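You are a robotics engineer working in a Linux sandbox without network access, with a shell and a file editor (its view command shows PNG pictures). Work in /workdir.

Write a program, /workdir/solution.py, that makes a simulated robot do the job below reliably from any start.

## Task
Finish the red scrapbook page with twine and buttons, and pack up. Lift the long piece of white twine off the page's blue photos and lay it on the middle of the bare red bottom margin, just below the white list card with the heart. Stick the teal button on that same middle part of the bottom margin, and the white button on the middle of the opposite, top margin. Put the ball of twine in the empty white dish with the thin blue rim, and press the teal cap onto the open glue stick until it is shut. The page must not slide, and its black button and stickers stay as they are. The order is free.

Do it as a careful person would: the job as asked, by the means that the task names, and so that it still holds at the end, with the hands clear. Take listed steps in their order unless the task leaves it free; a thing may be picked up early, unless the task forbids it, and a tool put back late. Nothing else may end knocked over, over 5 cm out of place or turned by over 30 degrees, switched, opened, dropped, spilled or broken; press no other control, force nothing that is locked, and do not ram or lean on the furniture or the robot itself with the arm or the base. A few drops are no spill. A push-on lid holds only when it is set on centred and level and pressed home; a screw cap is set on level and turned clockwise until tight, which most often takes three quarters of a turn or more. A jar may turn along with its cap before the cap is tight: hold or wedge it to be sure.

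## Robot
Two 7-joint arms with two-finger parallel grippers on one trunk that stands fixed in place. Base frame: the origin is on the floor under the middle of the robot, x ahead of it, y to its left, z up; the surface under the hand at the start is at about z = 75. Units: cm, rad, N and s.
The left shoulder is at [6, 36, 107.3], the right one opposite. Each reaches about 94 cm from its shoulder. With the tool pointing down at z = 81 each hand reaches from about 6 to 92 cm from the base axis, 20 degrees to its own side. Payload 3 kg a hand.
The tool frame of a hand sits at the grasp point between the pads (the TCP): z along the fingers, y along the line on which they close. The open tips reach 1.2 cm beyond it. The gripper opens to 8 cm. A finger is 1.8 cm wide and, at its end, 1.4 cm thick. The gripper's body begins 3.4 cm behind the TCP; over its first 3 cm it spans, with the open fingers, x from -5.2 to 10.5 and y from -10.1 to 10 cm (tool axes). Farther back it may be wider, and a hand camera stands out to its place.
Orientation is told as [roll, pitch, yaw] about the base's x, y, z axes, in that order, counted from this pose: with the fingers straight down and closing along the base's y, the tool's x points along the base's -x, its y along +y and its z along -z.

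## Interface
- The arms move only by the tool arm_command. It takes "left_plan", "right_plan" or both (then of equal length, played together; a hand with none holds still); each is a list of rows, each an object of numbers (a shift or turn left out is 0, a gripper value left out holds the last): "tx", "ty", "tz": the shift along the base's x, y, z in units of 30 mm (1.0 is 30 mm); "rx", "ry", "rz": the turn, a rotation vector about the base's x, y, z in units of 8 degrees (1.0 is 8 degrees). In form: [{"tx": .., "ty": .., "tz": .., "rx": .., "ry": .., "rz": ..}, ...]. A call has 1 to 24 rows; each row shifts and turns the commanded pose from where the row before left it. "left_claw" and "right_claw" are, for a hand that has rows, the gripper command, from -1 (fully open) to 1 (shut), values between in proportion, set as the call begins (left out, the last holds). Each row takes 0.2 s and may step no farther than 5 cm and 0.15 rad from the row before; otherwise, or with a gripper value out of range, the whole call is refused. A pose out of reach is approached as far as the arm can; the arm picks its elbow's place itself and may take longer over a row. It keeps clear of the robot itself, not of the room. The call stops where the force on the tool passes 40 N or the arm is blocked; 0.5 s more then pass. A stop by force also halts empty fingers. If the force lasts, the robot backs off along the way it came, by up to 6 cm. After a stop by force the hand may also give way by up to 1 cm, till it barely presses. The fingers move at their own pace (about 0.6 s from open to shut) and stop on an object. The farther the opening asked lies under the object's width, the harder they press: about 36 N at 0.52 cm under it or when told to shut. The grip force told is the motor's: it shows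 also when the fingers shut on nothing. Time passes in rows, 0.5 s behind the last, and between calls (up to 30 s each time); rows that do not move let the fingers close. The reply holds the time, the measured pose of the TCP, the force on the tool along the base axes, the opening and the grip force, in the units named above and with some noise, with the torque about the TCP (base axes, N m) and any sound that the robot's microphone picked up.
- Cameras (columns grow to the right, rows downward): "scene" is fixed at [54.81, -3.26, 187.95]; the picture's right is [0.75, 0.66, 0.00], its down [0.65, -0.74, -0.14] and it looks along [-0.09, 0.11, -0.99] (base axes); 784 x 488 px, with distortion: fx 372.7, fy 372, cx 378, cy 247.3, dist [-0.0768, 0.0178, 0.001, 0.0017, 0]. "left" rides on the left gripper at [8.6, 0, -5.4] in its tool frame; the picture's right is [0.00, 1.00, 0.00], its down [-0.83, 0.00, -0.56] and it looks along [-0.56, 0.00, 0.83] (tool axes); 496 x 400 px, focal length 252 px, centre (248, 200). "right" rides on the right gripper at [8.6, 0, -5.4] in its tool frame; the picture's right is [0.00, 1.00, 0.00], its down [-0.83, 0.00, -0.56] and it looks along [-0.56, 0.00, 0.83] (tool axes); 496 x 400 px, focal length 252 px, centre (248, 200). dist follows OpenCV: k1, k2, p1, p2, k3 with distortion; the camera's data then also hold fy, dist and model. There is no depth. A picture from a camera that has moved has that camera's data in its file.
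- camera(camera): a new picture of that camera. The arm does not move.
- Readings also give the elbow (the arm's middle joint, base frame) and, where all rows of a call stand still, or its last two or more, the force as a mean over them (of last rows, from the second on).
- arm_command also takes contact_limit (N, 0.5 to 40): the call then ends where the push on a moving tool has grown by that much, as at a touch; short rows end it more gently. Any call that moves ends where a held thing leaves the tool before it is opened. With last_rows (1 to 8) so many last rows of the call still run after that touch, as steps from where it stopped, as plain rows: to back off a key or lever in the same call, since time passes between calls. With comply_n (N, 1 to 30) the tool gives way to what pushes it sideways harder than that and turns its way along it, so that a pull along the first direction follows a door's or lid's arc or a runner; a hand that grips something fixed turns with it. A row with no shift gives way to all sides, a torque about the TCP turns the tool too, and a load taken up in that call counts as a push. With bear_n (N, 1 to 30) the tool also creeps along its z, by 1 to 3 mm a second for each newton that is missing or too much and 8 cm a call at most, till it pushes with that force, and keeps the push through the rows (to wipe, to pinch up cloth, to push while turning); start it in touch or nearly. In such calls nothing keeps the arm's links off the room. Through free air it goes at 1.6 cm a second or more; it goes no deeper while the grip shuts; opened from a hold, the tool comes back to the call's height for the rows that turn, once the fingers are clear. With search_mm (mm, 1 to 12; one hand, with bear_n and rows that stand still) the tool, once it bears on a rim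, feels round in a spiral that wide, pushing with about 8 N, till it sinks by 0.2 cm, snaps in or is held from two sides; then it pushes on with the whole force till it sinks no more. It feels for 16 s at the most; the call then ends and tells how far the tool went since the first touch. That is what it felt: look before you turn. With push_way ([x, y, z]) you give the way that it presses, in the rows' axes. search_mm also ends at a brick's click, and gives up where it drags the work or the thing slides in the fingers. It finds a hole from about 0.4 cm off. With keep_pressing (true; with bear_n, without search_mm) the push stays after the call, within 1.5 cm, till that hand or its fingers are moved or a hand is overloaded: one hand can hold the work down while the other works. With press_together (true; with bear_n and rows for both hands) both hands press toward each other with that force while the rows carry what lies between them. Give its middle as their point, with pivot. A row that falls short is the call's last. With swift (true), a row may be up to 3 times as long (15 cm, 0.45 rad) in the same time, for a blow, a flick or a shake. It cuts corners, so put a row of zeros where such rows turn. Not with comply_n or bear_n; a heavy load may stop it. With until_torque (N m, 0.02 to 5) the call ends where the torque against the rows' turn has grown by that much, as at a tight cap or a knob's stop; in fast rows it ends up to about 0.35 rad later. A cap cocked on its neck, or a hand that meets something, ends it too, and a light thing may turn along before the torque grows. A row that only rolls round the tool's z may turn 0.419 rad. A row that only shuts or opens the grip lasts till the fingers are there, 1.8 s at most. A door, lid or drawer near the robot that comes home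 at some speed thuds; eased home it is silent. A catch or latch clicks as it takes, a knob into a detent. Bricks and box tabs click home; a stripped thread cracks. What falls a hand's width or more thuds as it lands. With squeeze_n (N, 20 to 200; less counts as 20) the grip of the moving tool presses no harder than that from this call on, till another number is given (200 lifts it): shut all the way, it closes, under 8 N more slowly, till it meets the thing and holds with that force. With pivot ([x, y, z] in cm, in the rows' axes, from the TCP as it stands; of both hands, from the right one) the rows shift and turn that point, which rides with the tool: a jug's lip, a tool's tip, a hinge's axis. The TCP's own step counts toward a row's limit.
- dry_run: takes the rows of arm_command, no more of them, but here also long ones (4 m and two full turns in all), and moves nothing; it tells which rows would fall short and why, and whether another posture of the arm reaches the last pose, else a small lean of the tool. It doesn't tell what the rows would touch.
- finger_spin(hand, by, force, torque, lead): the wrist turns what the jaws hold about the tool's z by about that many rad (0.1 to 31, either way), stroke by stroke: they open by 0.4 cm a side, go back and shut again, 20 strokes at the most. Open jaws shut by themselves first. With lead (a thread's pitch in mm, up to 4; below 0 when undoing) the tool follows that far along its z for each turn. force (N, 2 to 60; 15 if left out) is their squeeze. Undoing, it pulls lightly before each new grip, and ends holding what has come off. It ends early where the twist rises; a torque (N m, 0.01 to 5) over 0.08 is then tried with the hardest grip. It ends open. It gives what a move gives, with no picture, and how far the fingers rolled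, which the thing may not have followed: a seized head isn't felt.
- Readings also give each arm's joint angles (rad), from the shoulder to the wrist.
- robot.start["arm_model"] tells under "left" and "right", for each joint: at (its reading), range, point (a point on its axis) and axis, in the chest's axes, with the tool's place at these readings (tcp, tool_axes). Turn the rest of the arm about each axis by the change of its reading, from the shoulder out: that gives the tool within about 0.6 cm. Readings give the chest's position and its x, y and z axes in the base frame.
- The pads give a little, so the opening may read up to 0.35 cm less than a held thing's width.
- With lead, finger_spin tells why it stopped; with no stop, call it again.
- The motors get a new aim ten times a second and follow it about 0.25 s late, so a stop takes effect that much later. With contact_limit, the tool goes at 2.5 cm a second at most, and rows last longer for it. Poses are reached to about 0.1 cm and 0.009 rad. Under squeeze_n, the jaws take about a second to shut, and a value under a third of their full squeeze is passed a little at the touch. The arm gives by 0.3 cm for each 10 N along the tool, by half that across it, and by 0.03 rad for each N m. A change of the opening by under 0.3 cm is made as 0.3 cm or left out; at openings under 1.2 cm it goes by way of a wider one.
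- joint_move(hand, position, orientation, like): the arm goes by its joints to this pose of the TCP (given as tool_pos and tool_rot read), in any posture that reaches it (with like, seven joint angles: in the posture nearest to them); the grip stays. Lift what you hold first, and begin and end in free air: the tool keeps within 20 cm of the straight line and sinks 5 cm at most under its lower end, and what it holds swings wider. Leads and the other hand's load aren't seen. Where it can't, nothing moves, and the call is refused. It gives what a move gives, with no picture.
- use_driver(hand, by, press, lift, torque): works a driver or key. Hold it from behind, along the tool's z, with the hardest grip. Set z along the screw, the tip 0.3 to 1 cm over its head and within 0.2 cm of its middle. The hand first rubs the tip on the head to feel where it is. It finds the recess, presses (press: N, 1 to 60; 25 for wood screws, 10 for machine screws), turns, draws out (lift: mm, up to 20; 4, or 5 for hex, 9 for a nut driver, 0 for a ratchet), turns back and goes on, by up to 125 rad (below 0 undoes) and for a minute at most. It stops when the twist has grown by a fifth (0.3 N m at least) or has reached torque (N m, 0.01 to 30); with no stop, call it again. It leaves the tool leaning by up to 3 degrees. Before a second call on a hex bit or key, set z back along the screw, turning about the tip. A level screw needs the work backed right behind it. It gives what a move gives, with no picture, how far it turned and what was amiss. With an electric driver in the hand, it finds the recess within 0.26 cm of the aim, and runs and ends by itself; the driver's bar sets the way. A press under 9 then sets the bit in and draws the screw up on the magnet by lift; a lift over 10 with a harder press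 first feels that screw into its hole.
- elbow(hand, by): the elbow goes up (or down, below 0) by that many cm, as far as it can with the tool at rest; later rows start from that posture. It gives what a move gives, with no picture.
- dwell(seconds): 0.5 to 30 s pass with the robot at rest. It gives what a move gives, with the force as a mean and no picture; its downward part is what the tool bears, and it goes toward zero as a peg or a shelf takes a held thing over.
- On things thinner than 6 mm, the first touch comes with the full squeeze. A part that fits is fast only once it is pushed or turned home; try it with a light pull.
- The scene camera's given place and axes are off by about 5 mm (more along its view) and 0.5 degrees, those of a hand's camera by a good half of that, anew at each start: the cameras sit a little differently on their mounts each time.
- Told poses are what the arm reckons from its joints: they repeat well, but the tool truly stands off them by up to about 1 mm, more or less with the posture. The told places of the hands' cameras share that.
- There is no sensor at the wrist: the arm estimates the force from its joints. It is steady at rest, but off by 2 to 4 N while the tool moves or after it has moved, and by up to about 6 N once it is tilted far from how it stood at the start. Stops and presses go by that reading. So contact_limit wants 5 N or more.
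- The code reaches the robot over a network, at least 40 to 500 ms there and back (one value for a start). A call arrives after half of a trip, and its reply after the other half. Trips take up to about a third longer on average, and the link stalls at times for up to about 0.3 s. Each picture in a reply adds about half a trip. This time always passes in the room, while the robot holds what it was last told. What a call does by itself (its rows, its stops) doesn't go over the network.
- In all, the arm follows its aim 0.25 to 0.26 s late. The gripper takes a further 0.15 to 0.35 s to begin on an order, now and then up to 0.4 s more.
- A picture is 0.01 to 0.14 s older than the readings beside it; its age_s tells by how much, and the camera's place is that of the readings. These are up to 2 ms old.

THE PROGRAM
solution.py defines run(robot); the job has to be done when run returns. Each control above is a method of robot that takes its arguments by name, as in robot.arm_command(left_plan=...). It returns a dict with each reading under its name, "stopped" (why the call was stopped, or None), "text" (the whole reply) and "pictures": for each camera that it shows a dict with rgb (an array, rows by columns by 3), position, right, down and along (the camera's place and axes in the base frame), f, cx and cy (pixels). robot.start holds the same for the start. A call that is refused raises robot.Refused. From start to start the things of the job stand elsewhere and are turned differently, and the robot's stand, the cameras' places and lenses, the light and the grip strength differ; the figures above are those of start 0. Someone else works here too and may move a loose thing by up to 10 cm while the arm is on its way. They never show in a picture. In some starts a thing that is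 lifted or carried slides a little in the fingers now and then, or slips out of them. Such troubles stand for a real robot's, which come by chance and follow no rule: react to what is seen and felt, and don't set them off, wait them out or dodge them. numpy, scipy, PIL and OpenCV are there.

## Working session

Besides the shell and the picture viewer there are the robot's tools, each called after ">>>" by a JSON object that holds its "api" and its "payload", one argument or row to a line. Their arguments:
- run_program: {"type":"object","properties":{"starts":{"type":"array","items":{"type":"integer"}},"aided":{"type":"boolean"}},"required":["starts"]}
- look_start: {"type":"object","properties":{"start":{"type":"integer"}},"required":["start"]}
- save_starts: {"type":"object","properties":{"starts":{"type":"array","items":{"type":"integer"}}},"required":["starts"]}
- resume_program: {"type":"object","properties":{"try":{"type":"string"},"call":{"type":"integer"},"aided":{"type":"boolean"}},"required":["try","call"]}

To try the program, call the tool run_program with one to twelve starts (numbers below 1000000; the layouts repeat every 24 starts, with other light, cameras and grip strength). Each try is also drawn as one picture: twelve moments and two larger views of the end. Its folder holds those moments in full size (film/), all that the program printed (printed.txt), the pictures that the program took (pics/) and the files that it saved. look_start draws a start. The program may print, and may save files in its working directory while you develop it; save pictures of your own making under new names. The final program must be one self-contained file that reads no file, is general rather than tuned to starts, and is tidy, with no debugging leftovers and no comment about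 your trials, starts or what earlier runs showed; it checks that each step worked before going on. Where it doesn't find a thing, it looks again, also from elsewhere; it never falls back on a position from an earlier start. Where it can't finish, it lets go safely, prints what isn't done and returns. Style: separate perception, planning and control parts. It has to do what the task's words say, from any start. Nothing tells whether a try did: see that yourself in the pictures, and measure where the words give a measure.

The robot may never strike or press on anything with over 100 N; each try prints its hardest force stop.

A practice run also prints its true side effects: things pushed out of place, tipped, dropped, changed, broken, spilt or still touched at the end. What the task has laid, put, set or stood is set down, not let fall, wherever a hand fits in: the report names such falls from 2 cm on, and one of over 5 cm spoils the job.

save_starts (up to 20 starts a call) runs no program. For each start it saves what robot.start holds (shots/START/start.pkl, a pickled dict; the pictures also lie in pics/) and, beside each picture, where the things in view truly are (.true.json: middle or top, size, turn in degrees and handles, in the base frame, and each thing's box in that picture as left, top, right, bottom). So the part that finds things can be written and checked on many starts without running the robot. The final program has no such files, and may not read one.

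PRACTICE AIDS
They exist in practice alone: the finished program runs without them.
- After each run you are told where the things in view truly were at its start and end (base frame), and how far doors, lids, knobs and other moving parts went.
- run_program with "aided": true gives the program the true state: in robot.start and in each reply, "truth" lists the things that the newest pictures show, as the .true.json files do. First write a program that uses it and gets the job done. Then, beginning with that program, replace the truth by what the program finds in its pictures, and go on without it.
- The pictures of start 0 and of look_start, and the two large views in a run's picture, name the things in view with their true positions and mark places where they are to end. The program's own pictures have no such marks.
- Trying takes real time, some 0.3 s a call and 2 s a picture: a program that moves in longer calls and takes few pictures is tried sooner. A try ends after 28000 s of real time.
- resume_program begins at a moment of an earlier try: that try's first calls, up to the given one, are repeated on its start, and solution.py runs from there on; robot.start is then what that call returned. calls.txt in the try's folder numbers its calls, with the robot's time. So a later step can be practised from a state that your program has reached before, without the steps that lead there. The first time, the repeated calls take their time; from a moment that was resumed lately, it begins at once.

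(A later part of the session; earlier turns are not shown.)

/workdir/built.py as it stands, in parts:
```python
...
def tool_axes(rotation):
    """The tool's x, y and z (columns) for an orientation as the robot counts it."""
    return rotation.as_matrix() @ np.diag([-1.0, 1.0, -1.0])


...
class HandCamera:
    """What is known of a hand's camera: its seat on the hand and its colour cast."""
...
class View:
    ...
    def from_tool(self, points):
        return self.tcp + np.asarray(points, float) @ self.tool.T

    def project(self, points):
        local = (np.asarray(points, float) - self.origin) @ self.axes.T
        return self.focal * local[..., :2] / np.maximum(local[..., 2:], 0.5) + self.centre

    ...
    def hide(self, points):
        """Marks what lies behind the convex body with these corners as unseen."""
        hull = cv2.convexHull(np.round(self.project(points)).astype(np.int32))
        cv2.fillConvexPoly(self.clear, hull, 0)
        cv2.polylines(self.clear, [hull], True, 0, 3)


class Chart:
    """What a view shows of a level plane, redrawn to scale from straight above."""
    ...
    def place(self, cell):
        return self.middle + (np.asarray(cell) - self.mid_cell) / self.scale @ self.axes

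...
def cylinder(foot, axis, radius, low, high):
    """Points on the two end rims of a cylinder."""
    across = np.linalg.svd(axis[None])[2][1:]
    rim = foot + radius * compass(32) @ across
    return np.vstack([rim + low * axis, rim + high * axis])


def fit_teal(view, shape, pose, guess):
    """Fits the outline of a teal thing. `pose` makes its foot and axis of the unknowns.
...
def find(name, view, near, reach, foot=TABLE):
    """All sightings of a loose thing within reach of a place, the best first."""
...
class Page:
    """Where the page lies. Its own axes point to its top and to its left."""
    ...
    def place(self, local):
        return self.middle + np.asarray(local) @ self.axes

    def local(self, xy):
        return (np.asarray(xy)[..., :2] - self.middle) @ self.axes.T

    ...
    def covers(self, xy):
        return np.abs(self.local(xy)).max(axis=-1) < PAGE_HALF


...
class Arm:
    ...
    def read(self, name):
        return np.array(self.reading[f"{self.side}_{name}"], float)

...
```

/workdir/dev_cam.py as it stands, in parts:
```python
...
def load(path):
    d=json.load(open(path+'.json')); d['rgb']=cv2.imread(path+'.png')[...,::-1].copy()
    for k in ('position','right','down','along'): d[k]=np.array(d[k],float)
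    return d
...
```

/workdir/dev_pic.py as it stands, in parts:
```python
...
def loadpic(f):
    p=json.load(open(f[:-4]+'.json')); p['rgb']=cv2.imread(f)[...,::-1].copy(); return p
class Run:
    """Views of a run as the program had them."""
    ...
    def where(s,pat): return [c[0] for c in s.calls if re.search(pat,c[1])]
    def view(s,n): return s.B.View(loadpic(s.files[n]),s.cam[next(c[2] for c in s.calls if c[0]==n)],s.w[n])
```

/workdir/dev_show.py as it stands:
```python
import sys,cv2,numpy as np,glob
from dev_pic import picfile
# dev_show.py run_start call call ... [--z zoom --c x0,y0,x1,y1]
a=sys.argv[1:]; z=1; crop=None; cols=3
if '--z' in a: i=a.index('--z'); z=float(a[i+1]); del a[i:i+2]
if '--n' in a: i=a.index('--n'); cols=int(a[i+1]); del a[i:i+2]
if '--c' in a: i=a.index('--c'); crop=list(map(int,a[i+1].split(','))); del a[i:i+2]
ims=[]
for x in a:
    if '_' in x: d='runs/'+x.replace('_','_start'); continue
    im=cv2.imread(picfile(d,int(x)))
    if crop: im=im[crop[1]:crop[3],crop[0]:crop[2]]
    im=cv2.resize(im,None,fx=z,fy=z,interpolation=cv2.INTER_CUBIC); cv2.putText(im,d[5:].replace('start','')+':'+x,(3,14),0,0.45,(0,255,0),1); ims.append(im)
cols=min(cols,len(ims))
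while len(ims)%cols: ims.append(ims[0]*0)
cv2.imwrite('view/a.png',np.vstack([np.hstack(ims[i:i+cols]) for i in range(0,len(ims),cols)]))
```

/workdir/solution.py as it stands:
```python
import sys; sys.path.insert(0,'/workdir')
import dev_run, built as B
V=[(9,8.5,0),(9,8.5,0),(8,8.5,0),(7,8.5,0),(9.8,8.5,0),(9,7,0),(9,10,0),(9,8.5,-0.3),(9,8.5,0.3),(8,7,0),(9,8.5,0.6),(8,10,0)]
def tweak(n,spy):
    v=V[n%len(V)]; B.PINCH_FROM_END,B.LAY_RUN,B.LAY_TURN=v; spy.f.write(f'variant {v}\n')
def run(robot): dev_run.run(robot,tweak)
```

```bash
cd /workdir && python dev_log.py 019_49 0 400 'cam|find' | cut -c1-200 | head -120; ls runs | grep -E '^01[5-9]'
```

```text
5 survey cam l twine[72.8,-18.0,75.5] white[51.8,-29.2,75.3] teal[40.5,-1.6,75.3] ball[47.7,20.2,78.3] dish[44.1,42.9,76.2] stick[38.2,-34.8,79.1] cap[47.0,-39.0,76.7]
7 survey cam l 
9 survey cam l 
11 survey cam l 
15 survey cam r page[74.6,-12.0,75.2]
17 survey cam r 
19 survey cam r 
21 survey cam r 
24 look_down_on/look cam l 
 find dish [44.1 42.93] 1.00
28 approach/look cam l 
 find ball [47.67 20.2 ] 1.00
30 approach/look cam l 
 find ball [47.66 20.19] 1.00
35 pack_ball/look cam l ball[44.2,43.0,82.4]
 find_dish [44.16 42.93] 1.00.
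43 look_down_on/look cam l ball[44.2,42.9,79.1]
 find_dish [44.19 42.89] 0.68.
 find ball [44.28 42.89] 1.00
46 look_down_on/look cam r 
 find stick [ 38.29 -34.57] 0.69
50 approach/look cam r 
 find cap [ 47.08 -38.75] 0.89
52 approach/look cam r 
 find cap [ 47.05 -38.77] 0.88
57 line_up_cap/look cam r cap[38.2,-34.6,86.2]
 find_held_cap None
70 look_down_on/look cam r cap[47.1,-38.8,76.7]
 find stick [ 38.3 -34.59] 0.73
74 approach/look cam r 
 find cap [ 47.1 -38.59] 0.87
76 approach/look cam r 
 find cap [ 47.11 -38.6 ] 0.88
81 line_up_cap/look cam r cap[38.2,-34.7,86.2]
 find_held_cap None
94 look_down_on/look cam r cap[47.1,-38.7,76.7]
 find stick [ 38.28 -34.59] 0.67
98 approach/look cam r 
 find cap [ 47.17 -38.47] 0.88
100 approach/look cam r 
 find cap [ 47.17 -38.46] 0.88
105 line_up_cap/look cam r cap[38.2,-34.7,86.2]
 find_held_cap None
118 look_down_on/look cam r 
 find_page [ 74.56 -11.4 ] -5.33
120 look_down_on/look cam r 
122 look_down_on/look cam r 
136 look_down_on/look cam r twine[63.7,-8.3,75.3]
 find_laid_twine 100 [63.88 -7.54]
141 approach/look cam l cap[47.1,-38.6,76.7]
 find teal button [40.49 -1.58] 0.87
143 approach/look cam l 
 find teal button [40.47 -1.61] 0.94
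155 stick_button/look cam l twine[63.7,-8.4,75.3] teal[61.9,-8.9,75.3] page[74.7,-12.0,75.2]
 find teal button [61.81 -8.97] 1.00
163 look_down_on/look cam l twine[63.7,-8.5,75.3] teal[61.9,-9.0,75.3] page[74.7,-12.1,75.2]
 find teal button [61.89 -9.01] 0.98
168 approach/look cam r 
 find white button [ 51.81 -28.95] 0.97
170 approach/look cam r 
 find white button [ 51.78 -28.96] 0.97
183 stick_button/look cam r white[87.6,-15.1,75.3] page[74.8,-12.1,75.2]
 find white button [ 87.64 -14.74] 0.51
195 approach/look cam r twine[63.8,-8.5,75.3] teal[62.0,-9.0,75.3]
 find white button [ 87.63 -14.75] 0.78
197 approach/look cam r 
 find white button [ 87.65 -14.73] 0.75
209 stick_button/look cam r twine[63.8,-8.4,75.2] teal[62.0,-8.9,75.3] page[74.8,-12.0,75.2]
 find white button [ 87.58 -14.74] 0.69
217 look_down_on/look cam r white[87.6,-15.0,75.3] page[74.8,-11.9,75.2]
 find white button [ 87.54 -14.73] 0.51
015_start0
015_start10
015_start14
015_start15
015_start18
015_start2
015_start3
015_start4
015_start5
015_start6
015_start7
015_start9
016_start0
017_start0
018_start49
018_start50
018_start51
018_start52
018_start53
018_start54
018_start55
018_start56
018_start58
018_start62
018_start65
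018_start71
019_start49
```

```bash
cd /workdir && python -c "
from dev_pic import *
R=Run('019_49'); print(R.cam['r'].slip,R.cam['l'].slip)
R=Run('017_0'); print(R.cam['r'].slip,R.cam['l'].slip, R.where('line_up'))
"; python dev_show.py 019_49 15 52 57 81 --n 2 --z 1.4
```

```text
[-0.14207806  0.13898686  0.29915338] [-0.02534785  0.12834585 -0.13072663]
[ 6.71588485e-05 -1.32238655e-01 -3.32019364e-01] [-0.09179456 -0.13519974  0.45007735] [129, 131, 133, 135, 163, 165, 192, 194, 196, 223, 225, 227]
```

View /workdir/view/a.png

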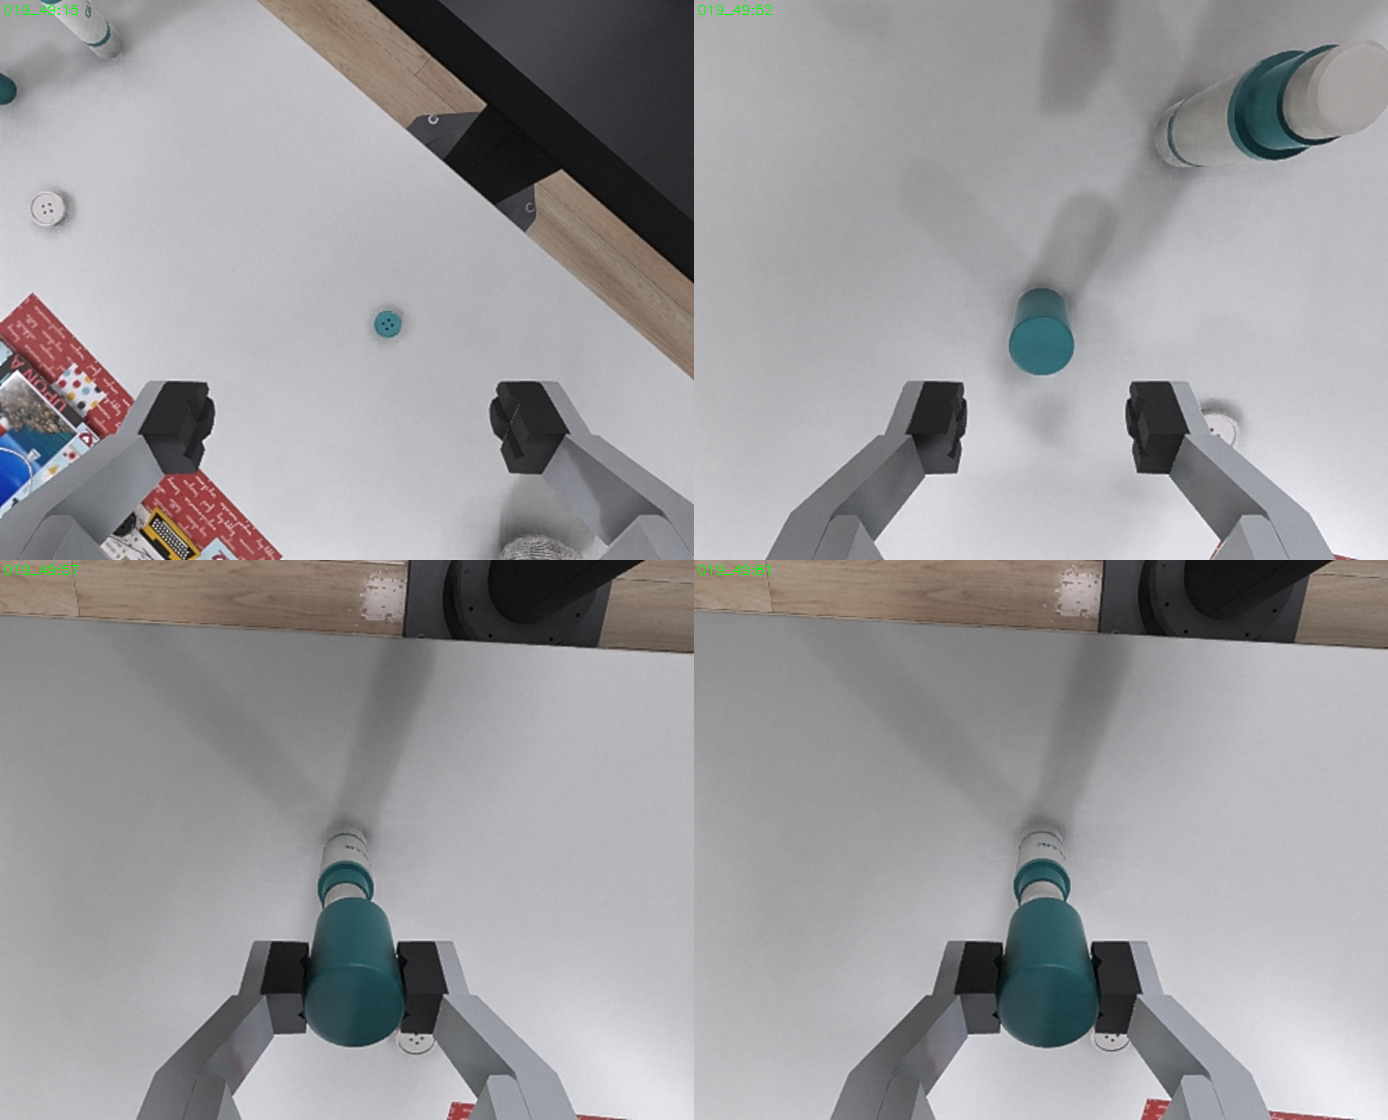

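```bash
cd /workdir && cat > /tmp/ov.py <<'E'
import sys; sys.path.insert(0,'/workdir')
from dev_pic import *; import built as B
np.set_printoptions(precision=2,suppress=True)
R=Run('019_49'); ims=[]
def draw(v,items,mid,z=5,h=50):
    im=np.uint8(np.clip(v.colour*160,0,255))[...,::-1]; c=v.project(mid).astype(int); x0,y0=np.clip(c-h,0,(496-2*h,400-2*h))
    im=cv2.resize(im[y0:y0+2*h,x0:x0+2*h],None,fx=z,fy=z,interpolation=cv2.INTER_CUBIC)
    for foot,shape,col in items:
        for p in shape:
            pts=(v.project(B.cylinder(foot,B.UP,*p[:3]))-(x0,y0)+.5)*z
            cv2.polylines(im,[cv2.convexHull(np.int32(pts))],True,col,1)
    return im
for n,name,shape in((46,'stick',B.STICK_SHAPE),(52,'cap',B.CAP_SHAPE),(76,'cap',B.CAP_SHAPE)):
    v=R.view(n); t=R.truth[n][name][:2]; s=B.find(name,v,t,3)[0]; print(n,name,t,s,v.tcp,v.tool[:,1])
    ims.append(draw(v,[(B.at(t,75),shape,(0,0,255)),(B.at(s.xy,75),shape,(0,255,0))],B.at(t,75+shape[0][2]-1)))
cv2.imwrite('view/a.png',np.hstack(ims))
import json
print(open(R.d+'/'+[f for f in os.listdir(R.d) if f.endswith('txt')][0]).read()[:100]); print(os.listdir(R.d))
E
python /tmp/ov.py; grep -E '^(5|15|52) ' runs/019_start49/log.txt | cut -c1-400; python - <<'E'
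import json,glob
for f in sorted(glob.glob('/workdir/shots/1/*.true.json')+glob.glob('/workdir/pics/*true.json'))[:1]:
    for t in json.load(open(f)):
        if 'glue' in t['name']: print(t)
E
```

```text
46 stick [ 38.2 -34.8] Sighting(xy=array([ 38.29, -34.57]), score=0.6931869387626648) [ 44.18 -34.15  87.93] [-0.05  1.   -0.  ]
52 cap [ 47. -39.] Sighting(xy=array([ 47.05, -38.77]), score=0.8801276087760925) [ 47.1  -38.62  83.03] [-0.19  0.98 -0.  ]
76 cap [ 47.1 -38.8] Sighting(xy=array([ 47.11, -38.6 ]), score=0.8802918195724487) [ 47.13 -38.49  83.06] [-0.19  0.98  0.01]
variant (9, 8.5, 0)
1 survey/use/rest/go_to_rest/travel arm l15  t3.5 p[ 37.94  49.96 108.31] F[ 0.7
['log.txt', 'film', 'charts.pkl', 'calls.txt', 'solution.py', 'printed.txt', 'pics', 'film.png']
5 survey cam l  {twine:[72.8,-18.0,75.5],white:[51.8,-29.2,75.3],teal:[40.5,-1.6,75.3],ball:[47.7,20.2,78.3],dish:[44.1,42.9,76.2],stick:[38.2,-34.8,79.1],cap:[47.0,-39.0,76.7]}
15 survey cam r  {twine:[72.8,-18.0,75.5],white:[51.8,-29.2,75.3],teal:[40.5,-1.6,75.3],ball:[47.7,20.2,78.3],dish:[44.1,42.9,76.2],stick:[38.2,-34.8,79.1],page:[74.6,-12.0,75.2],cap:[47.0,-39.0,76.7]}
52 shut_stick/pick_up/approach/look cam r  {twine:[72.8,-18.0,75.5],white:[51.8,-29.2,75.3],teal:[40.5,-1.6,75.3],ball:[44.2,42.9,79.1],dish:[44.1,42.9,76.2],stick:[38.2,-34.8,79.1],cap:[47.0,-39.0,76.7],page:[74.6,-12.0,75.2]}
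```

View /workdir/view/a.png

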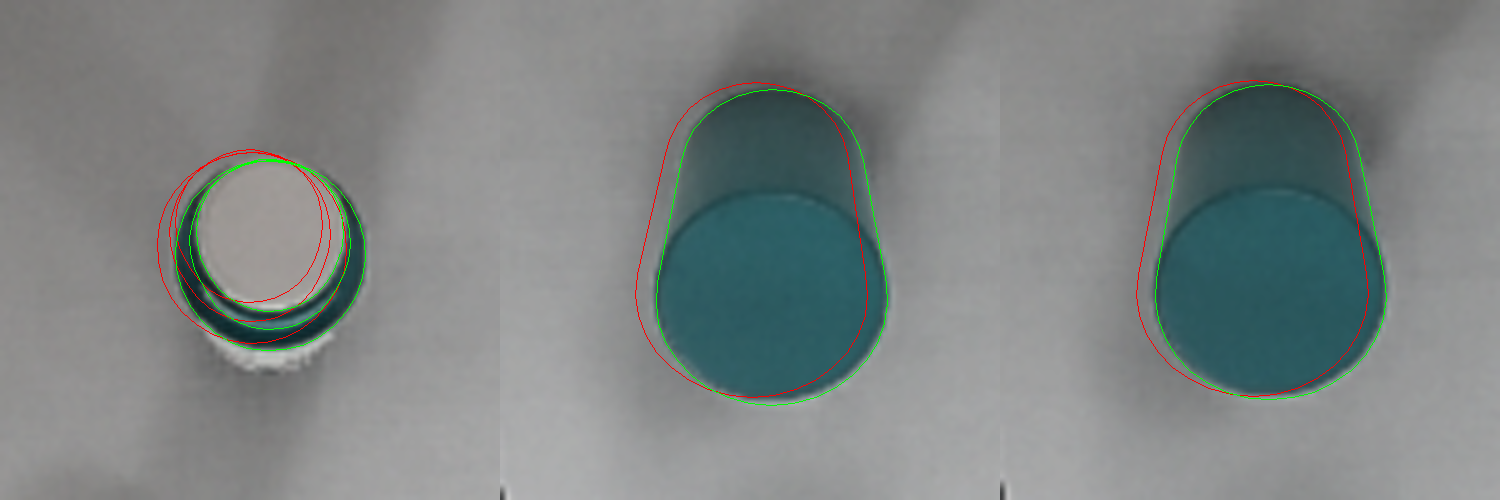

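```bash
cd /workdir && python dev_log.py 019_49 48 84 '.' | cut -c1-170; python dev_log.py 017_0 120 140 '.' | cut -c1-170
```

```text
48 choose_transfer/reaches dry r4 every row is in reach
49 approach/grip r1 {sq200, -0.15} t88.6 p[47.14 -38.86 83.03] F[1.1 -1.3 1.2] w4.6
50 approach/look cam r 
 find cap [ 47.08 -38.75] 0.89
51 approach/travel r3 t89.8 p[47.07 -38.72 83.06] F[1. -1.6 1.4] w4.6
52 approach/look cam r 
 find cap [ 47.05 -38.77] 0.88
53 pick_up/descend r15 {cl8.0} t93.5 p[47.06 -38.75 77.97] F[-0.1 -0.3 1.4] w4.6
54 pick_up/grip r1 {sq25, 1.0} t95.0 p[47.06 -38.75 77.98] F[-0.1 -0.2 1.5] w2.44
55 pick_up/carry r16 t98.8 p[47.08 -38.75 87.32] F[-1.3 -0.9 -0.5] w2.44
56 pick_up/carry r7 t100.7 p[38.26 -34.54 87.44] F[0.8 -0.7 0.8] w2.44
57 line_up_cap/look cam r cap[38.2,-34.6,86.2]
 find_held_cap None
58 recover/carry r4 t102.2 p[38.27 -34.56 88.36] F[0.8 1.1 -0.4] w2.44
59 recover/carry r7 t104.1 p[47.1 -38.78 88.45] F[-1.5 0.9 1.9] w2.44
60 set_down/descend r24 {cl8.0} t109.5 p[47.12 -38.77 80.09] F[0. -1.9 3.] w2.44
61 set_down/lower_to_touch r24 {cl5.0} t114.8 p[47.11 -38.75 78.41] F[-1.7 1.1 1.] w2.44
62 set_down/lower_to_touch r21 {cl5.0} t117.1 p[47.15 -38.77 77.95] F[0.2 -0.1 2.2] w2.44 TOUCH9
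63 let_go/grip r1 {sq200, -0.15} t118.2 p[47.15 -38.77 77.95] F[0.2 -0.1 2.1] w4.62
64 recover/let_go r10 t120.8 p[47.1 -38.77 82.91] F[-0.1 0.8 -0.3] w4.62
65 recover/grip r1 {sq200, -0.41} t121.9 p[47.11 -38.77 82.91] F[-0.1 0.8 -0.3] w5.63
66 recover/back_off r13 t125.1 p[47.08 -38.77 89.95] F[-0.7 -0.9 -0.4] w5.63
67 go_to_rest/travel r10 t127.6 p[37.97 -49.99 108.3] F[0.3 1.7 0.] w5.63
68 look_down_on/travel r10 t130.2 p[44.18 -34.26 87.89] F[-0.4 -0.4 1.] w5.63
69 look_down_on/grip r1 {sq200, -1.0} t131.3 p[44.18 -34.26 87.89] F[-0.4 -0.4 1.1] w8.0
70 look_down_on/look cam r cap[47.1,-38.8,76.7]
 find stick [ 38.3 -34.59] 0.73
71 choose_transfer/travel r8 t133.6 p[47.1 -38.83 83.02] F[-0.7 -1.6 -0.1] w8.0
72 choose_transfer/reaches dry r4 every row is in reach
73 approach/grip r1 {sq200, -0.15} t134.8 p[47.09 -38.83 83.03] F[-0.7 -1.6 0.] w4.6
74 approach/look cam r 
 find cap [ 47.1 -38.59] 0.87
75 approach/travel r3 t136.0 p[47.13 -38.6 83.05] F[-0.7 -0.5 -0.1] w4.6
76 approach/look cam r 
 find cap [ 47.11 -38.6 ] 0.88
77 pick_up/descend r15 {cl8.0} t139.6 p[47.13 -38.57 77.94] F[-1.2 0.6 2.2] w4.6
78 pick_up/grip r1 {sq25, 1.0} t141.2 p[47.13 -38.57 77.94] F[-1. 0.7 2.1] w2.44
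79 pick_up/carry r16 t144.9 p[47.11 -38.55 87.43] F[0.3 0.1 1.] w2.44
80 pick_up/carry r7 t146.9 p[38.32 -34.61 87.43] F[0.6 -1.3 0.8] w2.44
81 line_up_cap/look cam r cap[38.2,-34.7,86.2]
 find_held_cap None
82 recover/carry r4 t148.3 p[38.26 -34.58 88.39] F[-1.4 -1. -0.3] w2.44
83 recover/carry r7 t150.2 p[47.13 -38.61 88.33] F[-2.1 0.1 0.7] w2.44
84 set_down/descend r23 {cl8.0} t155.4 p[47.16 -38.58 79.98] F[-1.4 -1. 2.5] w2.44
120 choose_transfer/reaches dry r5 every row is in reach
121 approach/grip r1 {sq200, -0.15} t203.1 p[42.25 -23.97 83.] F[0.2 0. -0.2] w4.6
122 approach/look cam r 
 find cap [ 42.05 -23.97] 0.87
123 approach/travel r3 t204.5 p[42.09 -23.95 83.] F[1.6 0.1 -0.4] w4.6
124 approach/look cam r 
 find cap [ 42.08 -23.97] 0.87
125 pick_up/descend r15 {cl8.0} t208.3 p[42.07 -23.97 78.06] F[0.8 -0.9 0.2] w4.6
126 pick_up/grip r1 {sq25, 1.0} t210.0 p[42.07 -23.97 78.06] F[0.9 -0.9 0.3] w2.44
127 pick_up/carry r14 t213.4 p[42.05 -23.97 87.46] F[0.7 -0.5 -0.4] w2.44
128 pick_up/carry r10 t216.1 p[37.84 -15.92 87.46] F[1.2 -1.4 -0.7] w2.44
129 line_up_cap/look cam r cap[37.8,-16.0,86.2]
 find_held_cap (array([ 0.3 , 0.18, -3.27]), array([-0.23, -0.15, 0.96]))
 find stick [ 37.69 -15.94] 0.86
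130 line_up_cap/travel r3 t217.5 p[37.3 -16.11 87.44] F[0.9 0.3 0.2] w2.44
131 line_up_cap/look cam r cap[37.3,-16.2,86.1]
 find_held_cap (array([ 0.46, 0.25, -3.46]), array([-0.28, -0.18, 0.94]))
 find stick [ 37.7 -15.95] 0.87
132 line_up_cap/travel r3 t219.0 p[37.13 -16.13 87.44] F[1.8 -1.4 -0.2] w2.44
133 line_up_cap/look cam r cap[37.1,-16.2,86.1]
 find_held_cap (array([ 0.38, 0.21, -3.46]), array([-0.14, -0.09, 0.99]))
 find stick [ 37.68 -15.97] 0.89
134 line_up_cap/travel r3 t220.4 p[37.21 -16.22 87.43] F[1.2 -0.6 -0.2] w2.44
135 line_up_cap/look cam r cap[37.2,-16.3,86.1]
 find_held_cap (array([ 0.43, 0.23, -3.45]), array([-0.23, -0.15, 0.96]))
 find stick [ 37.7 -15.95] 0.88
136 shut_stick/lower_to_touch r24 {cl5.0} t225.6 p[37.24 -16.22 86.25] F[0.8 0.9 1.4] w2.44 TOUCH21
137 recover/carry r4 t227.0 p[37.2 -16.25 88.35] F[0.8 -0.1 -0.8] w2.44
138 recover/carry r10 t229.6 p[41.98 -23.98 88.39] F[-0.5 0.3 0.2] w2.44
139 recover/lower_to_touch r24 {cl5.0} t235.1 p[42. -23.98 86.71] F[0.8 0.2 0.6] w2.44
140 recover/lower_to_touch r24 {cl5.0} t240.5 p[41.97 -23.95 85.01] F[0.2 -1.4 0.] w2.44
```

```bash
cd /workdir && cat > /tmp/ov2.py <<'E'
import sys; sys.path.insert(0,'/workdir')
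from dev_pic import *; import built as B
np.set_printoptions(precision=2,suppress=True)
R=Run('019_49'); ims=[]
p=loadpic(R.files[57]); print({k:v for k,v in p.items() if k!='rgb'})
def draw(v,items,mid,z=4,h=70,pts2=()):
    im=np.uint8(np.clip(v.colour*160,0,255))[...,::-1]; c=v.project(mid).astype(int); x0,y0=np.clip(c-h,0,(496-2*h,400-2*h))
    im=cv2.resize(im[y0:y0+2*h,x0:x0+2*h],None,fx=z,fy=z,interpolation=cv2.INTER_CUBIC)
    for foot,shape,col in items:
        for p in shape:
            pts=(v.project(B.cylinder(foot,B.UP,*p[:3]))-(x0,y0)+.5)*z
            cv2.polylines(im,[cv2.convexHull(np.int32(pts))],True,col,1)
    for q in pts2: cv2.circle(im,tuple(np.int32((v.project(q)-(x0,y0)+.5)*z)),2,(0,255,255),-1)
    return im
for R,n in((R,57),(R,81),(Run('017_0'),129)):
    v=R.view(n); foot=v.tcp-3*B.UP
    xy,ov=B.fit_teal(v,B.CAP_SHAPE,lambda xy:(B.at(xy,foot[2]),B.UP),foot[:2]); print(n,xy-foot[:2],ov,v.tcp,R.truth[n]['cap'],R.truth[n]['stick'])
    w=R.w[n]; C=B.HandCamera
    marks=[v.from_tool((x,s*(y+w/2),z)) for s in(-1,1) for x,y,z in(C.PAD_INSIDE,C.PAD_TIP,C.PAD_HEEL)]
    v.hide(B.cylinder(B.at(xy,foot[2]),B.UP,1.27,0,3.5)); s=B.find('stick',v,xy,3); print(s)
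    ims.append(draw(v,[(foot,B.CAP_SHAPE,(0,0,255)),(B.at(xy,foot[2]),B.CAP_SHAPE,(0,255,0)),(B.at(s[0].xy,75),B.STICK_SHAPE,(0,255,0))],foot+B.UP*1.5,pts2=marks))
cv2.imwrite('view/a.png',np.hstack(ims))
E
python /tmp/ov2.py
```

```text
{'position': [31.69, -34.77, 95.16], 'right': [-0.0464, 0.999, 0.004], 'down': [0.9568, 0.0433, 0.2874], 'along': [0.2869, 0.0172, -0.9579], 'f': 252.4, 'cx': 248.0, 'cy': 200.0, 'age_s': 0.038}
57 [-0.14  0.16] 0.8555920124053955 [ 38.26 -34.43  87.45] [ 38.2 -34.6  86.2] [ 38.2 -34.8  79.1]
[Sighting(xy=array([ 38.17, -34.62]), score=0.8953494429588318)]
81 [-0.1   0.12] 0.8678551316261292 [ 38.33 -34.5   87.42] [ 38.2 -34.7  86.2] [ 38.2 -34.8  79.1]
[Sighting(xy=array([ 38.16, -34.6 ]), score=0.8944505453109741)]
129 [-0.21 -0.11] 0.8414710760116577 [ 37.93 -15.92  87.49] [ 37.8 -16.   86.2] [ 37.7 -15.9  79.1]
[Sighting(xy=array([ 37.69, -15.94]), score=0.8653565049171448)]
```

View /workdir/view/a.png

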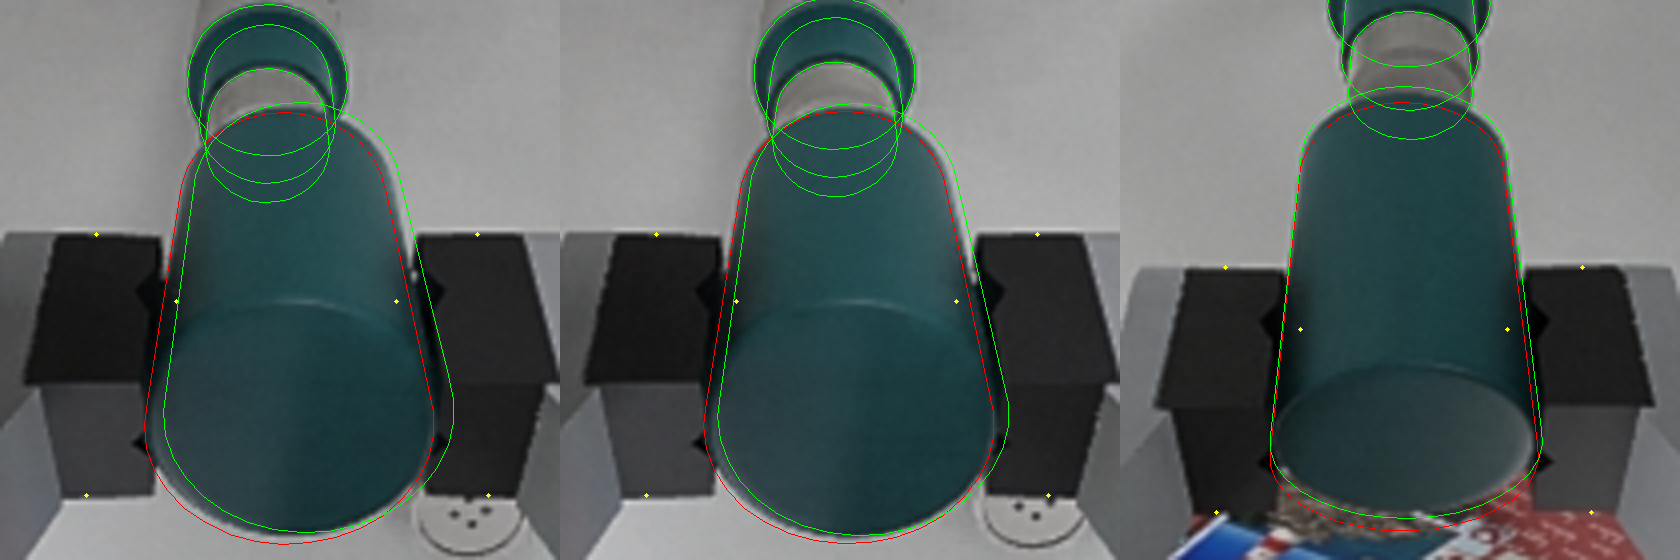

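```bash
cd /workdir && python - <<'E'
import pickle,numpy as np, built as B
from scipy.spatial.transform import Rotation
np.set_printoptions(precision=3,suppress=True,linewidth=200)
for s in range(0,24,2):
    st=pickle.load(open(f'shots/{s}/start.pkl','rb')); o=[]
    for side in('left','right'):
        p=st['pictures'][side]; T=B.tool_axes(Rotation.from_euler('xyz',st[side+'_tool_rot']))
        ax=np.array([p[k] for k in('right','down','along')])
        seat=(np.array(p['position'])-st[side+'_tool_pos'])@T
        o.append((seat, np.degrees(Rotation.from_matrix((ax@T)@B.HandCamera.SEAT_AXES.T).as_rotvec()).round(2),p['f'],p['cx'],p['cy']))
    print(s,*o[0],'|',*o[1])
E
```

```text
0 [ 8.67 -0.01 -5.36] [ 0.07  0.01 -0.07] 252.4 248.0 200.0 | [ 8.51  -0.017 -5.36 ] [ 0.05 -0.06 -0.07] 252.4 248.0 200.0
2 [ 8.59   0.043 -5.34 ] [ 0.03 -0.05 -0.02] 252.4 248.0 200.0 | [ 8.73 -0.1  -5.37] [ 0.02 -0.02  0.04] 252.4 248.0 200.0
4 [ 8.68   0.017 -5.33 ] [-0.05  0.17 -0.09] 252.4 248.0 200.0 | [ 8.47 -0.02 -5.35] [-0.07  0.13 -0.06] 252.4 248.0 200.0
6 [ 8.619 -0.03  -5.347] [-0.12  0.04  0.04] 252.4 248.0 200.0 | [ 8.48  0.04 -5.37] [-0.05  0.02  0.06] 252.4 248.0 200.0
8 [ 8.57  0.   -5.3 ] [-0.05  0.07 -0.07] 252.4 248.0 200.0 | [ 8.77 -0.03 -5.36] [-0.03  0.08 -0.06] 252.4 248.0 200.0
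10 [ 8.6  -0.03 -5.34] [ 0.07  0.16 -0.04] 252.4 248.0 200.0 | [ 8.631  0.146 -5.363] [0.   0.13 0.05] 252.4 248.0 200.0
12 [ 8.58  0.01 -5.37] [-0.09 -0.02  0.01] 252.4 248.0 200.0 | [ 8.71 -0.01 -5.35] [-0.07 -0.05  0.04] 252.4 248.0 200.0
14 [ 8.6   0.01 -5.38] [-0.1   0.01 -0.04] 252.4 248.0 200.0 | [ 8.69 -0.08 -5.37] [-0.03 -0.01 -0.03] 252.4 248.0 200.0
16 [ 8.585 -0.017 -5.359] [ 0.07 -0.02  0.04] 252.4 248.0 200.0 | [ 8.66  0.09 -5.37] [ 0.04 -0.04 -0.02] 252.4 248.0 200.0
18 [ 8.62 -0.01 -5.37] [0.04 0.06 0.02] 252.4 248.0 200.0 | [ 8.67  0.07 -5.4 ] [0.05 0.05 0.03] 252.4 248.0 200.0
20 [ 8.59 -0.03 -5.35] [-0.   -0.05  0.17] 252.4 248.0 200.0 | [ 8.76  0.06 -5.38] [ 0.03 -0.01  0.14] 252.4 248.0 200.0
22 [ 8.66 -0.02 -5.35] [-0.06  0.04  0.02] 252.4 248.0 200.0 | [ 8.56  0.1  -5.37] [-0.07  0.05  0.01] 252.4 248.0 200.0
```

```bash
cd /workdir && cat > /tmp/seat.py <<'E'
import sys; sys.path.insert(0,'/workdir')
from dev_pic import *; import built as B
np.set_printoptions(precision=2,suppress=True)
for name in sys.argv[1:]:
  R=Run(name); last={}
  for l in open(R.d+'/log.txt'):
    m=re.match(r'(\d+) (\S*) arm (\w)(\d+) .* p\[(.*?)\]',l)
    if m: last[m[3]]=(np.array(m[5].split(),float),m[2].split('/')[-1])
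    m=re.match(r'(\d+) \S* cam (\w)',l)
    if m and last[m[2]][1]=='grip':
        v=R.view(int(m[1])); d=v.tcp-last[m[2]][0]; print(name,m[1],m[2],'base',d,'tool',d@v.tool,'yaw %.1f'%np.arctan2(-v.tool[0,1],v.tool[1,1]))
E
python /tmp/seat.py 019_49 017_0
```

```text
019_49 28 l base [-0.   -0.02 -0.02] tool [-0.01 -0.02  0.02] yaw -0.4
019_49 50 r base [0.04 0.14 0.03] tool [-0.05  0.13 -0.05] yaw 0.2
019_49 70 r base [0.04 0.08 0.01] tool [-0.03  0.08 -0.03] yaw 0.0
019_49 74 r base [0.02 0.14 0.01] tool [-0.04  0.14 -0.03] yaw 0.2
019_49 94 r base [0.02 0.12 0.03] tool [-0.    0.12 -0.04] yaw 0.0
019_49 98 r base [0.01 0.11 0.01] tool [-0.03  0.1  -0.02] yaw 0.2
019_49 118 r base [0.02 0.14 0.02] tool [-0.04 -0.12 -0.06] yaw 2.5
019_49 136 r base [ 0.05  0.1  -0.02] tool [-0.09 -0.06 -0.04] yaw 1.6
019_49 141 l base [ 0.    0.   -0.03] tool [-0.    0.    0.03] yaw -0.8
019_49 155 l base [-0.03 -0.01 -0.01] tool [ 0.03 -0.01  0.01] yaw -0.2
019_49 163 l base [-0.   -0.03 -0.01] tool [ 0.01 -0.02  0.02] yaw 0.9
019_49 168 r base [0.04 0.1  0.02] tool [-0.04  0.09 -0.05] yaw 0.2
019_49 183 r base [0.02 0.12 0.01] tool [ 0.05 -0.11  0.01] yaw -2.9
019_49 195 r base [0.01 0.08 0.02] tool [-0.   -0.08 -0.02] yaw 2.9
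019_49 209 r base [0.   0.11 0.  ] tool [-0.02 -0.11 -0.02] yaw 2.9
019_49 217 r base [0.02 0.08 0.  ] tool [-0.02 -0.08 -0.02] yaw 2.6
017_0 28 l base [-0.05 -0.   -0.02] tool [ 0.05 -0.02  0.02] yaw -0.3
017_0 122 r base [0.08 0.02 0.01] tool [-0.06  0.05 -0.01] yaw -0.5
017_0 152 r base [ 0.12 -0.   -0.  ] tool [-0.08 -0.07 -0.05] yaw 0.6
017_0 156 r base [ 0.1  -0.01 -0.  ] tool [-0.09  0.04  0.  ] yaw -0.5
017_0 181 r base [0.14 0.02 0.02] tool [-0.1  -0.06 -0.09] yaw 0.6
017_0 185 r base [0.1  0.01 0.01] tool [-0.09  0.05 -0.01] yaw -0.5
017_0 212 r base [ 0.12 -0.    0.03] tool [-0.07 -0.07 -0.08] yaw 0.6
017_0 216 r base [0.05 0.03 0.03] tool [-0.03  0.05 -0.03] yaw -0.5
017_0 244 r base [0.11 0.01 0.02] tool [ 0.11 -0.01  0.05] yaw 3.1
017_0 262 r base [0.14 0.01 0.03] tool [ 0.13 -0.01  0.06] yaw -3.1
017_0 279 r base [0.09 0.01 0.  ] tool [ 0.07 -0.01  0.05] yaw -3.1
017_0 285 l base [-0.06  0.01 -0.04] tool [ 0.05 -0.03  0.04] yaw -0.6
017_0 299 l base [-0.05 -0.   -0.02] tool [ 0.05 -0.01  0.02] yaw -0.1
```

```bash
cd /workdir
python dev_log.py 017_0 0 400 'laid|page_view.*cam' | cut -c1-150; python dev_show.py 019_49 120 122 136 017_0 262 279 --n 3 --z 1.2; cat dev_margin.py | head -40
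```

```text
246 look_down_on/look cam r 
248 look_down_on/look cam r 
260 look_down_on/travel r20 t547.4 p[50.86 5.89 80.69] F[1.6 -0.3 -1.6] w1.0
261 look_down_on/grip r1 {sq200, -1.0} t549.0 p[50.86 5.88 80.7] F[1.9 -0.3 -1.1] w8.0
262 look_down_on/look cam r twine[55.8,5.2,75.1] page[69.7,3.0,75.2]
 find_laid_twine 113 [51.2 26.5]
264 look_down_on/look cam r 
277 look_down_on/travel r20 t600.7 p[50.84 5.85 80.7] F[1.5 -1.9 -1.] w1.0
278 look_down_on/grip r1 {sq200, -1.0} t602.3 p[50.84 5.85 80.7] F[1.5 -1.8 -0.8] w8.0
279 look_down_on/look cam r page[69.6,3.0,75.2]
 find_laid_twine 111 [55.79 5.3 ]
import sys,glob,os,re
from dev_cam import *
ims=[]
for d in sys.argv[1:]:
    f=sorted(glob.glob(d+'/pics/*right.png'))[-1][:-4]
    c=load(f); res=26
    l=np.array([0.087,0.996,0]);u=np.array([0.996,-0.087,0]);o=np.array([56.8,5.4,75.1])
    im=plane(c,o+l*9+u*4.5,-l,-u,18*res,9*res,res)
    cv2.rectangle(im,(int(3.5*res),int(2.3*res)),(int(14.5*res),int(6.7*res)),(0,255,0),1)
    t=open(d+'/printed.txt').read().split('\n')[0]
    cv2.putText(im,os.path.basename(d)+t[7:],(3,225),0,0.5,(0,0,255),1)
    ims.append(im)
while len(ims)%3: ims.append(ims[0]*0)
cv2.imwrite('view/a.png',np.vstack([np.hstack(ims[i:i+3]) for i in range(0,len(ims),3)])[...,::-1])
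```

View /workdir/view/a.png

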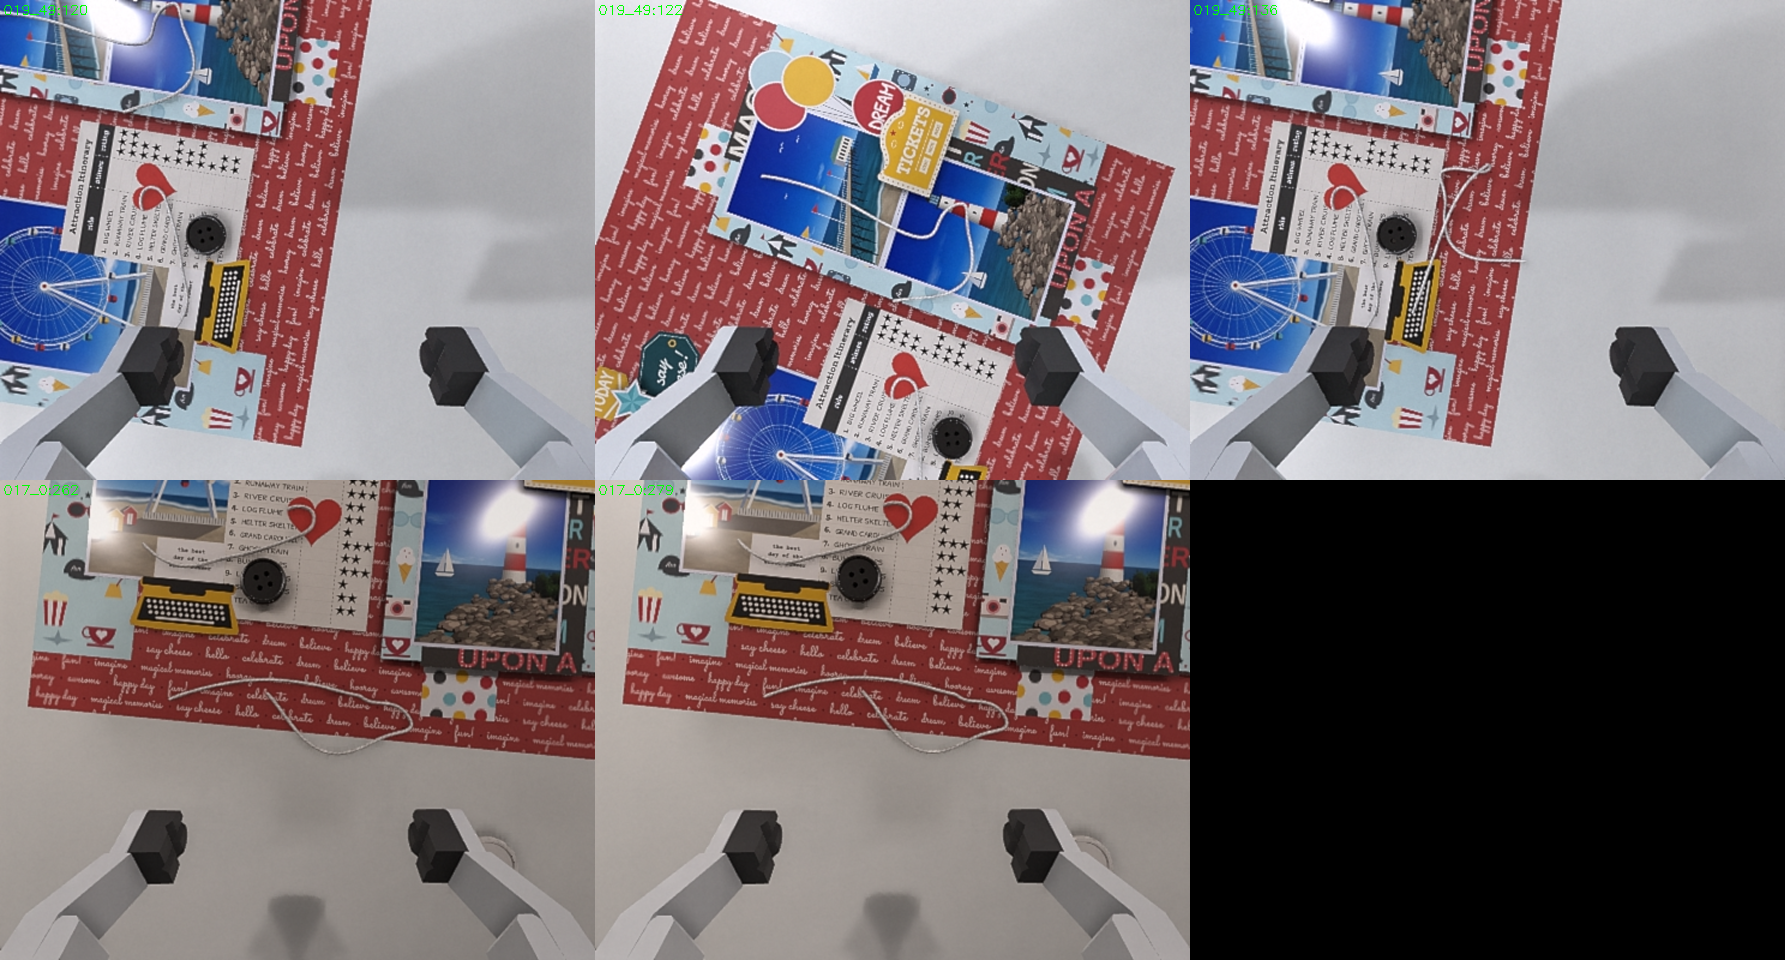

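```bash
cd /workdir && python dev_margin.py runs/015_start{0,2,3,4,5,6,7,9,10,14,15,18}; cat runs/015_start0/solution.py | head -70; head -3 runs/015_start{0,2,3}/printed.txt | cut -c1-200
```

```text
import sys; sys.path.insert(0,'/workdir')
from dev_x1 import run
==> runs/015_start0/printed.txt <==
Traceback (most recent call last):

==> runs/015_start2/printed.txt <==
Traceback (most recent call last):

==> runs/015_start3/printed.txt <==
Traceback (most recent call last):
```

View /workdir/view/a.png

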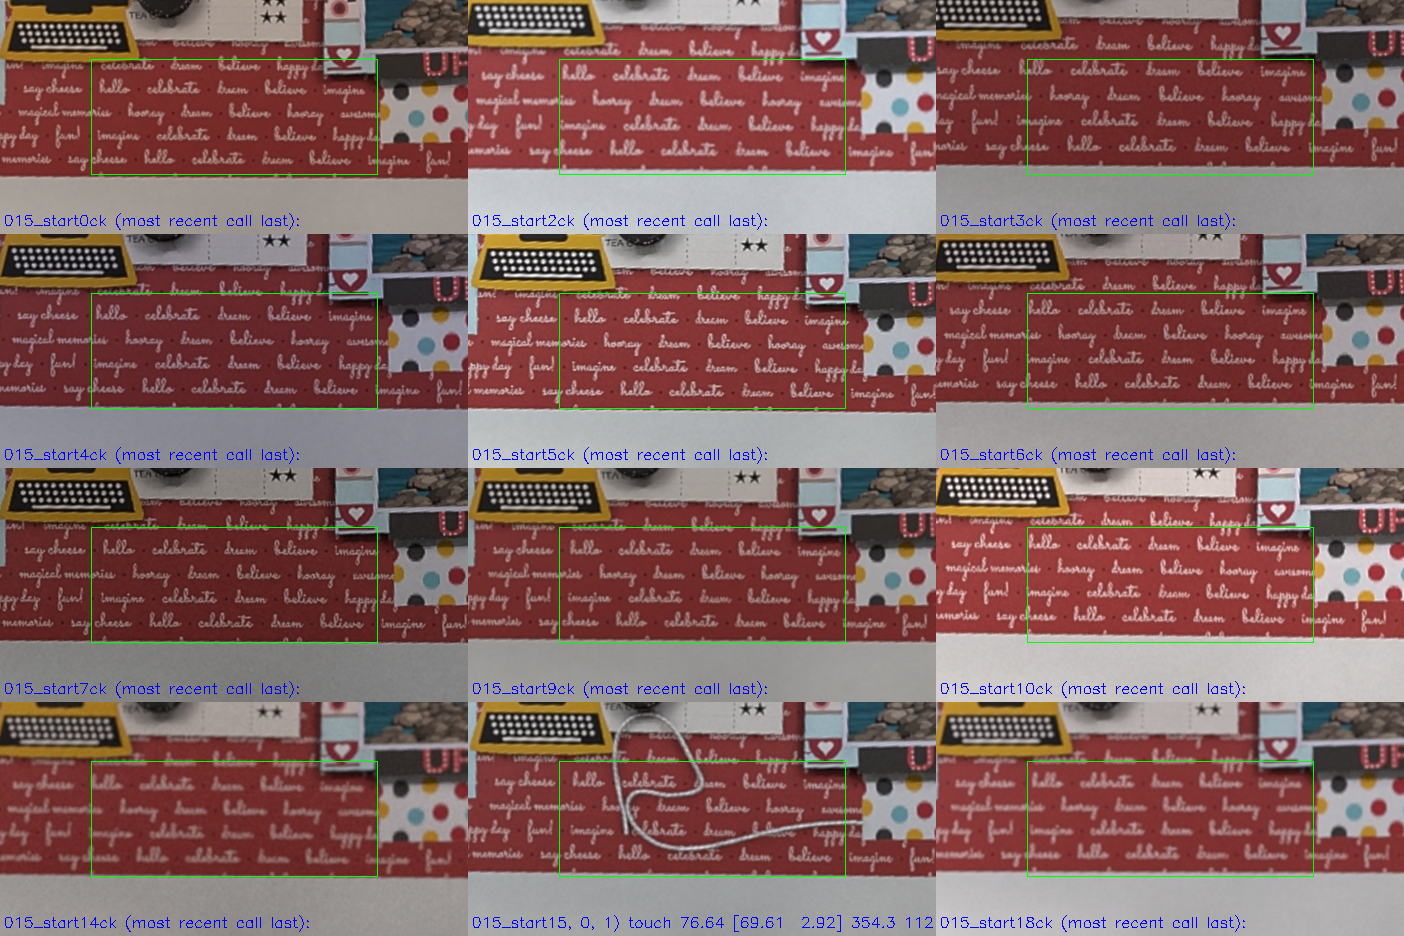

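```bash
cd /workdir && python - <<'E'
import json,glob,numpy as np,built as B,pickle,cv2
np.set_printoptions(precision=2,suppress=True)
T={}
for f in glob.glob('shots/0/*.true.json')+glob.glob('start0/pics/*true.json')+glob.glob('shots/0/pics/*true.json'):
    d=json.load(open(f))
    for t in (d if isinstance(d,list) else d.get('things',[])): T[(t['name'],str(t.get('centre',t.get('top'))))]=t
P=B.Page((69.6,3.0),np.radians(-5))
for k,t in T.items():
    c=t.get('centre',t.get('top'))
    if P.covers(np.array(c[:2])): print(t['name'],P.local(c),c[2],t.get('size'),t.get('turn'))
from dev_pic import *
R=Run('017_0'); v=R.view(246)
P=B.Page((69.62,2.98),np.radians(-5.3))
ch=B.Chart(v,P.place(B.BOTTOM_MARGIN.middle),(8,14),75.1,40,P.axes)
im=np.uint8(np.clip(ch.colour*150,0,255))[::-1,::-1,::-1].copy()
for u in range(-20,-4):
    y=int((8-(u+12.95))*40); cv2.line(im,(0,y),(12,y),(0,255,0),1); cv2.putText(im,str(u),(14,y+4),0,0.4,(0,255,0),1)
for l in range(-12,16):
    x=int((14-(l-1.3))*40); cv2.line(im,(x,0),(x,640),(0,255,0),1) if l%4==0 else 0; cv2.putText(im,str(l),(x-6,630),0,0.4,(0,255,0),1)
cv2.rectangle(im,(int(8.5*40),int(5.8*40)),(int(19.5*40),int(10.2*40)),(255,255,0),1)
cv2.imwrite('view/a.png',im)
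E
```

```text
long piece of twine [-1.26 -6.23] 75.5 None None
page bottom margin [-12.96   1.28] 75.0 [11.0, 4.4] None
page top margin [13.15 -2.26] 75.0 [12.0, 3.2] None
ticket booth sticker [ -0.33 -11.17] 75.6 [5.5, 4.0, 0.2] None
```

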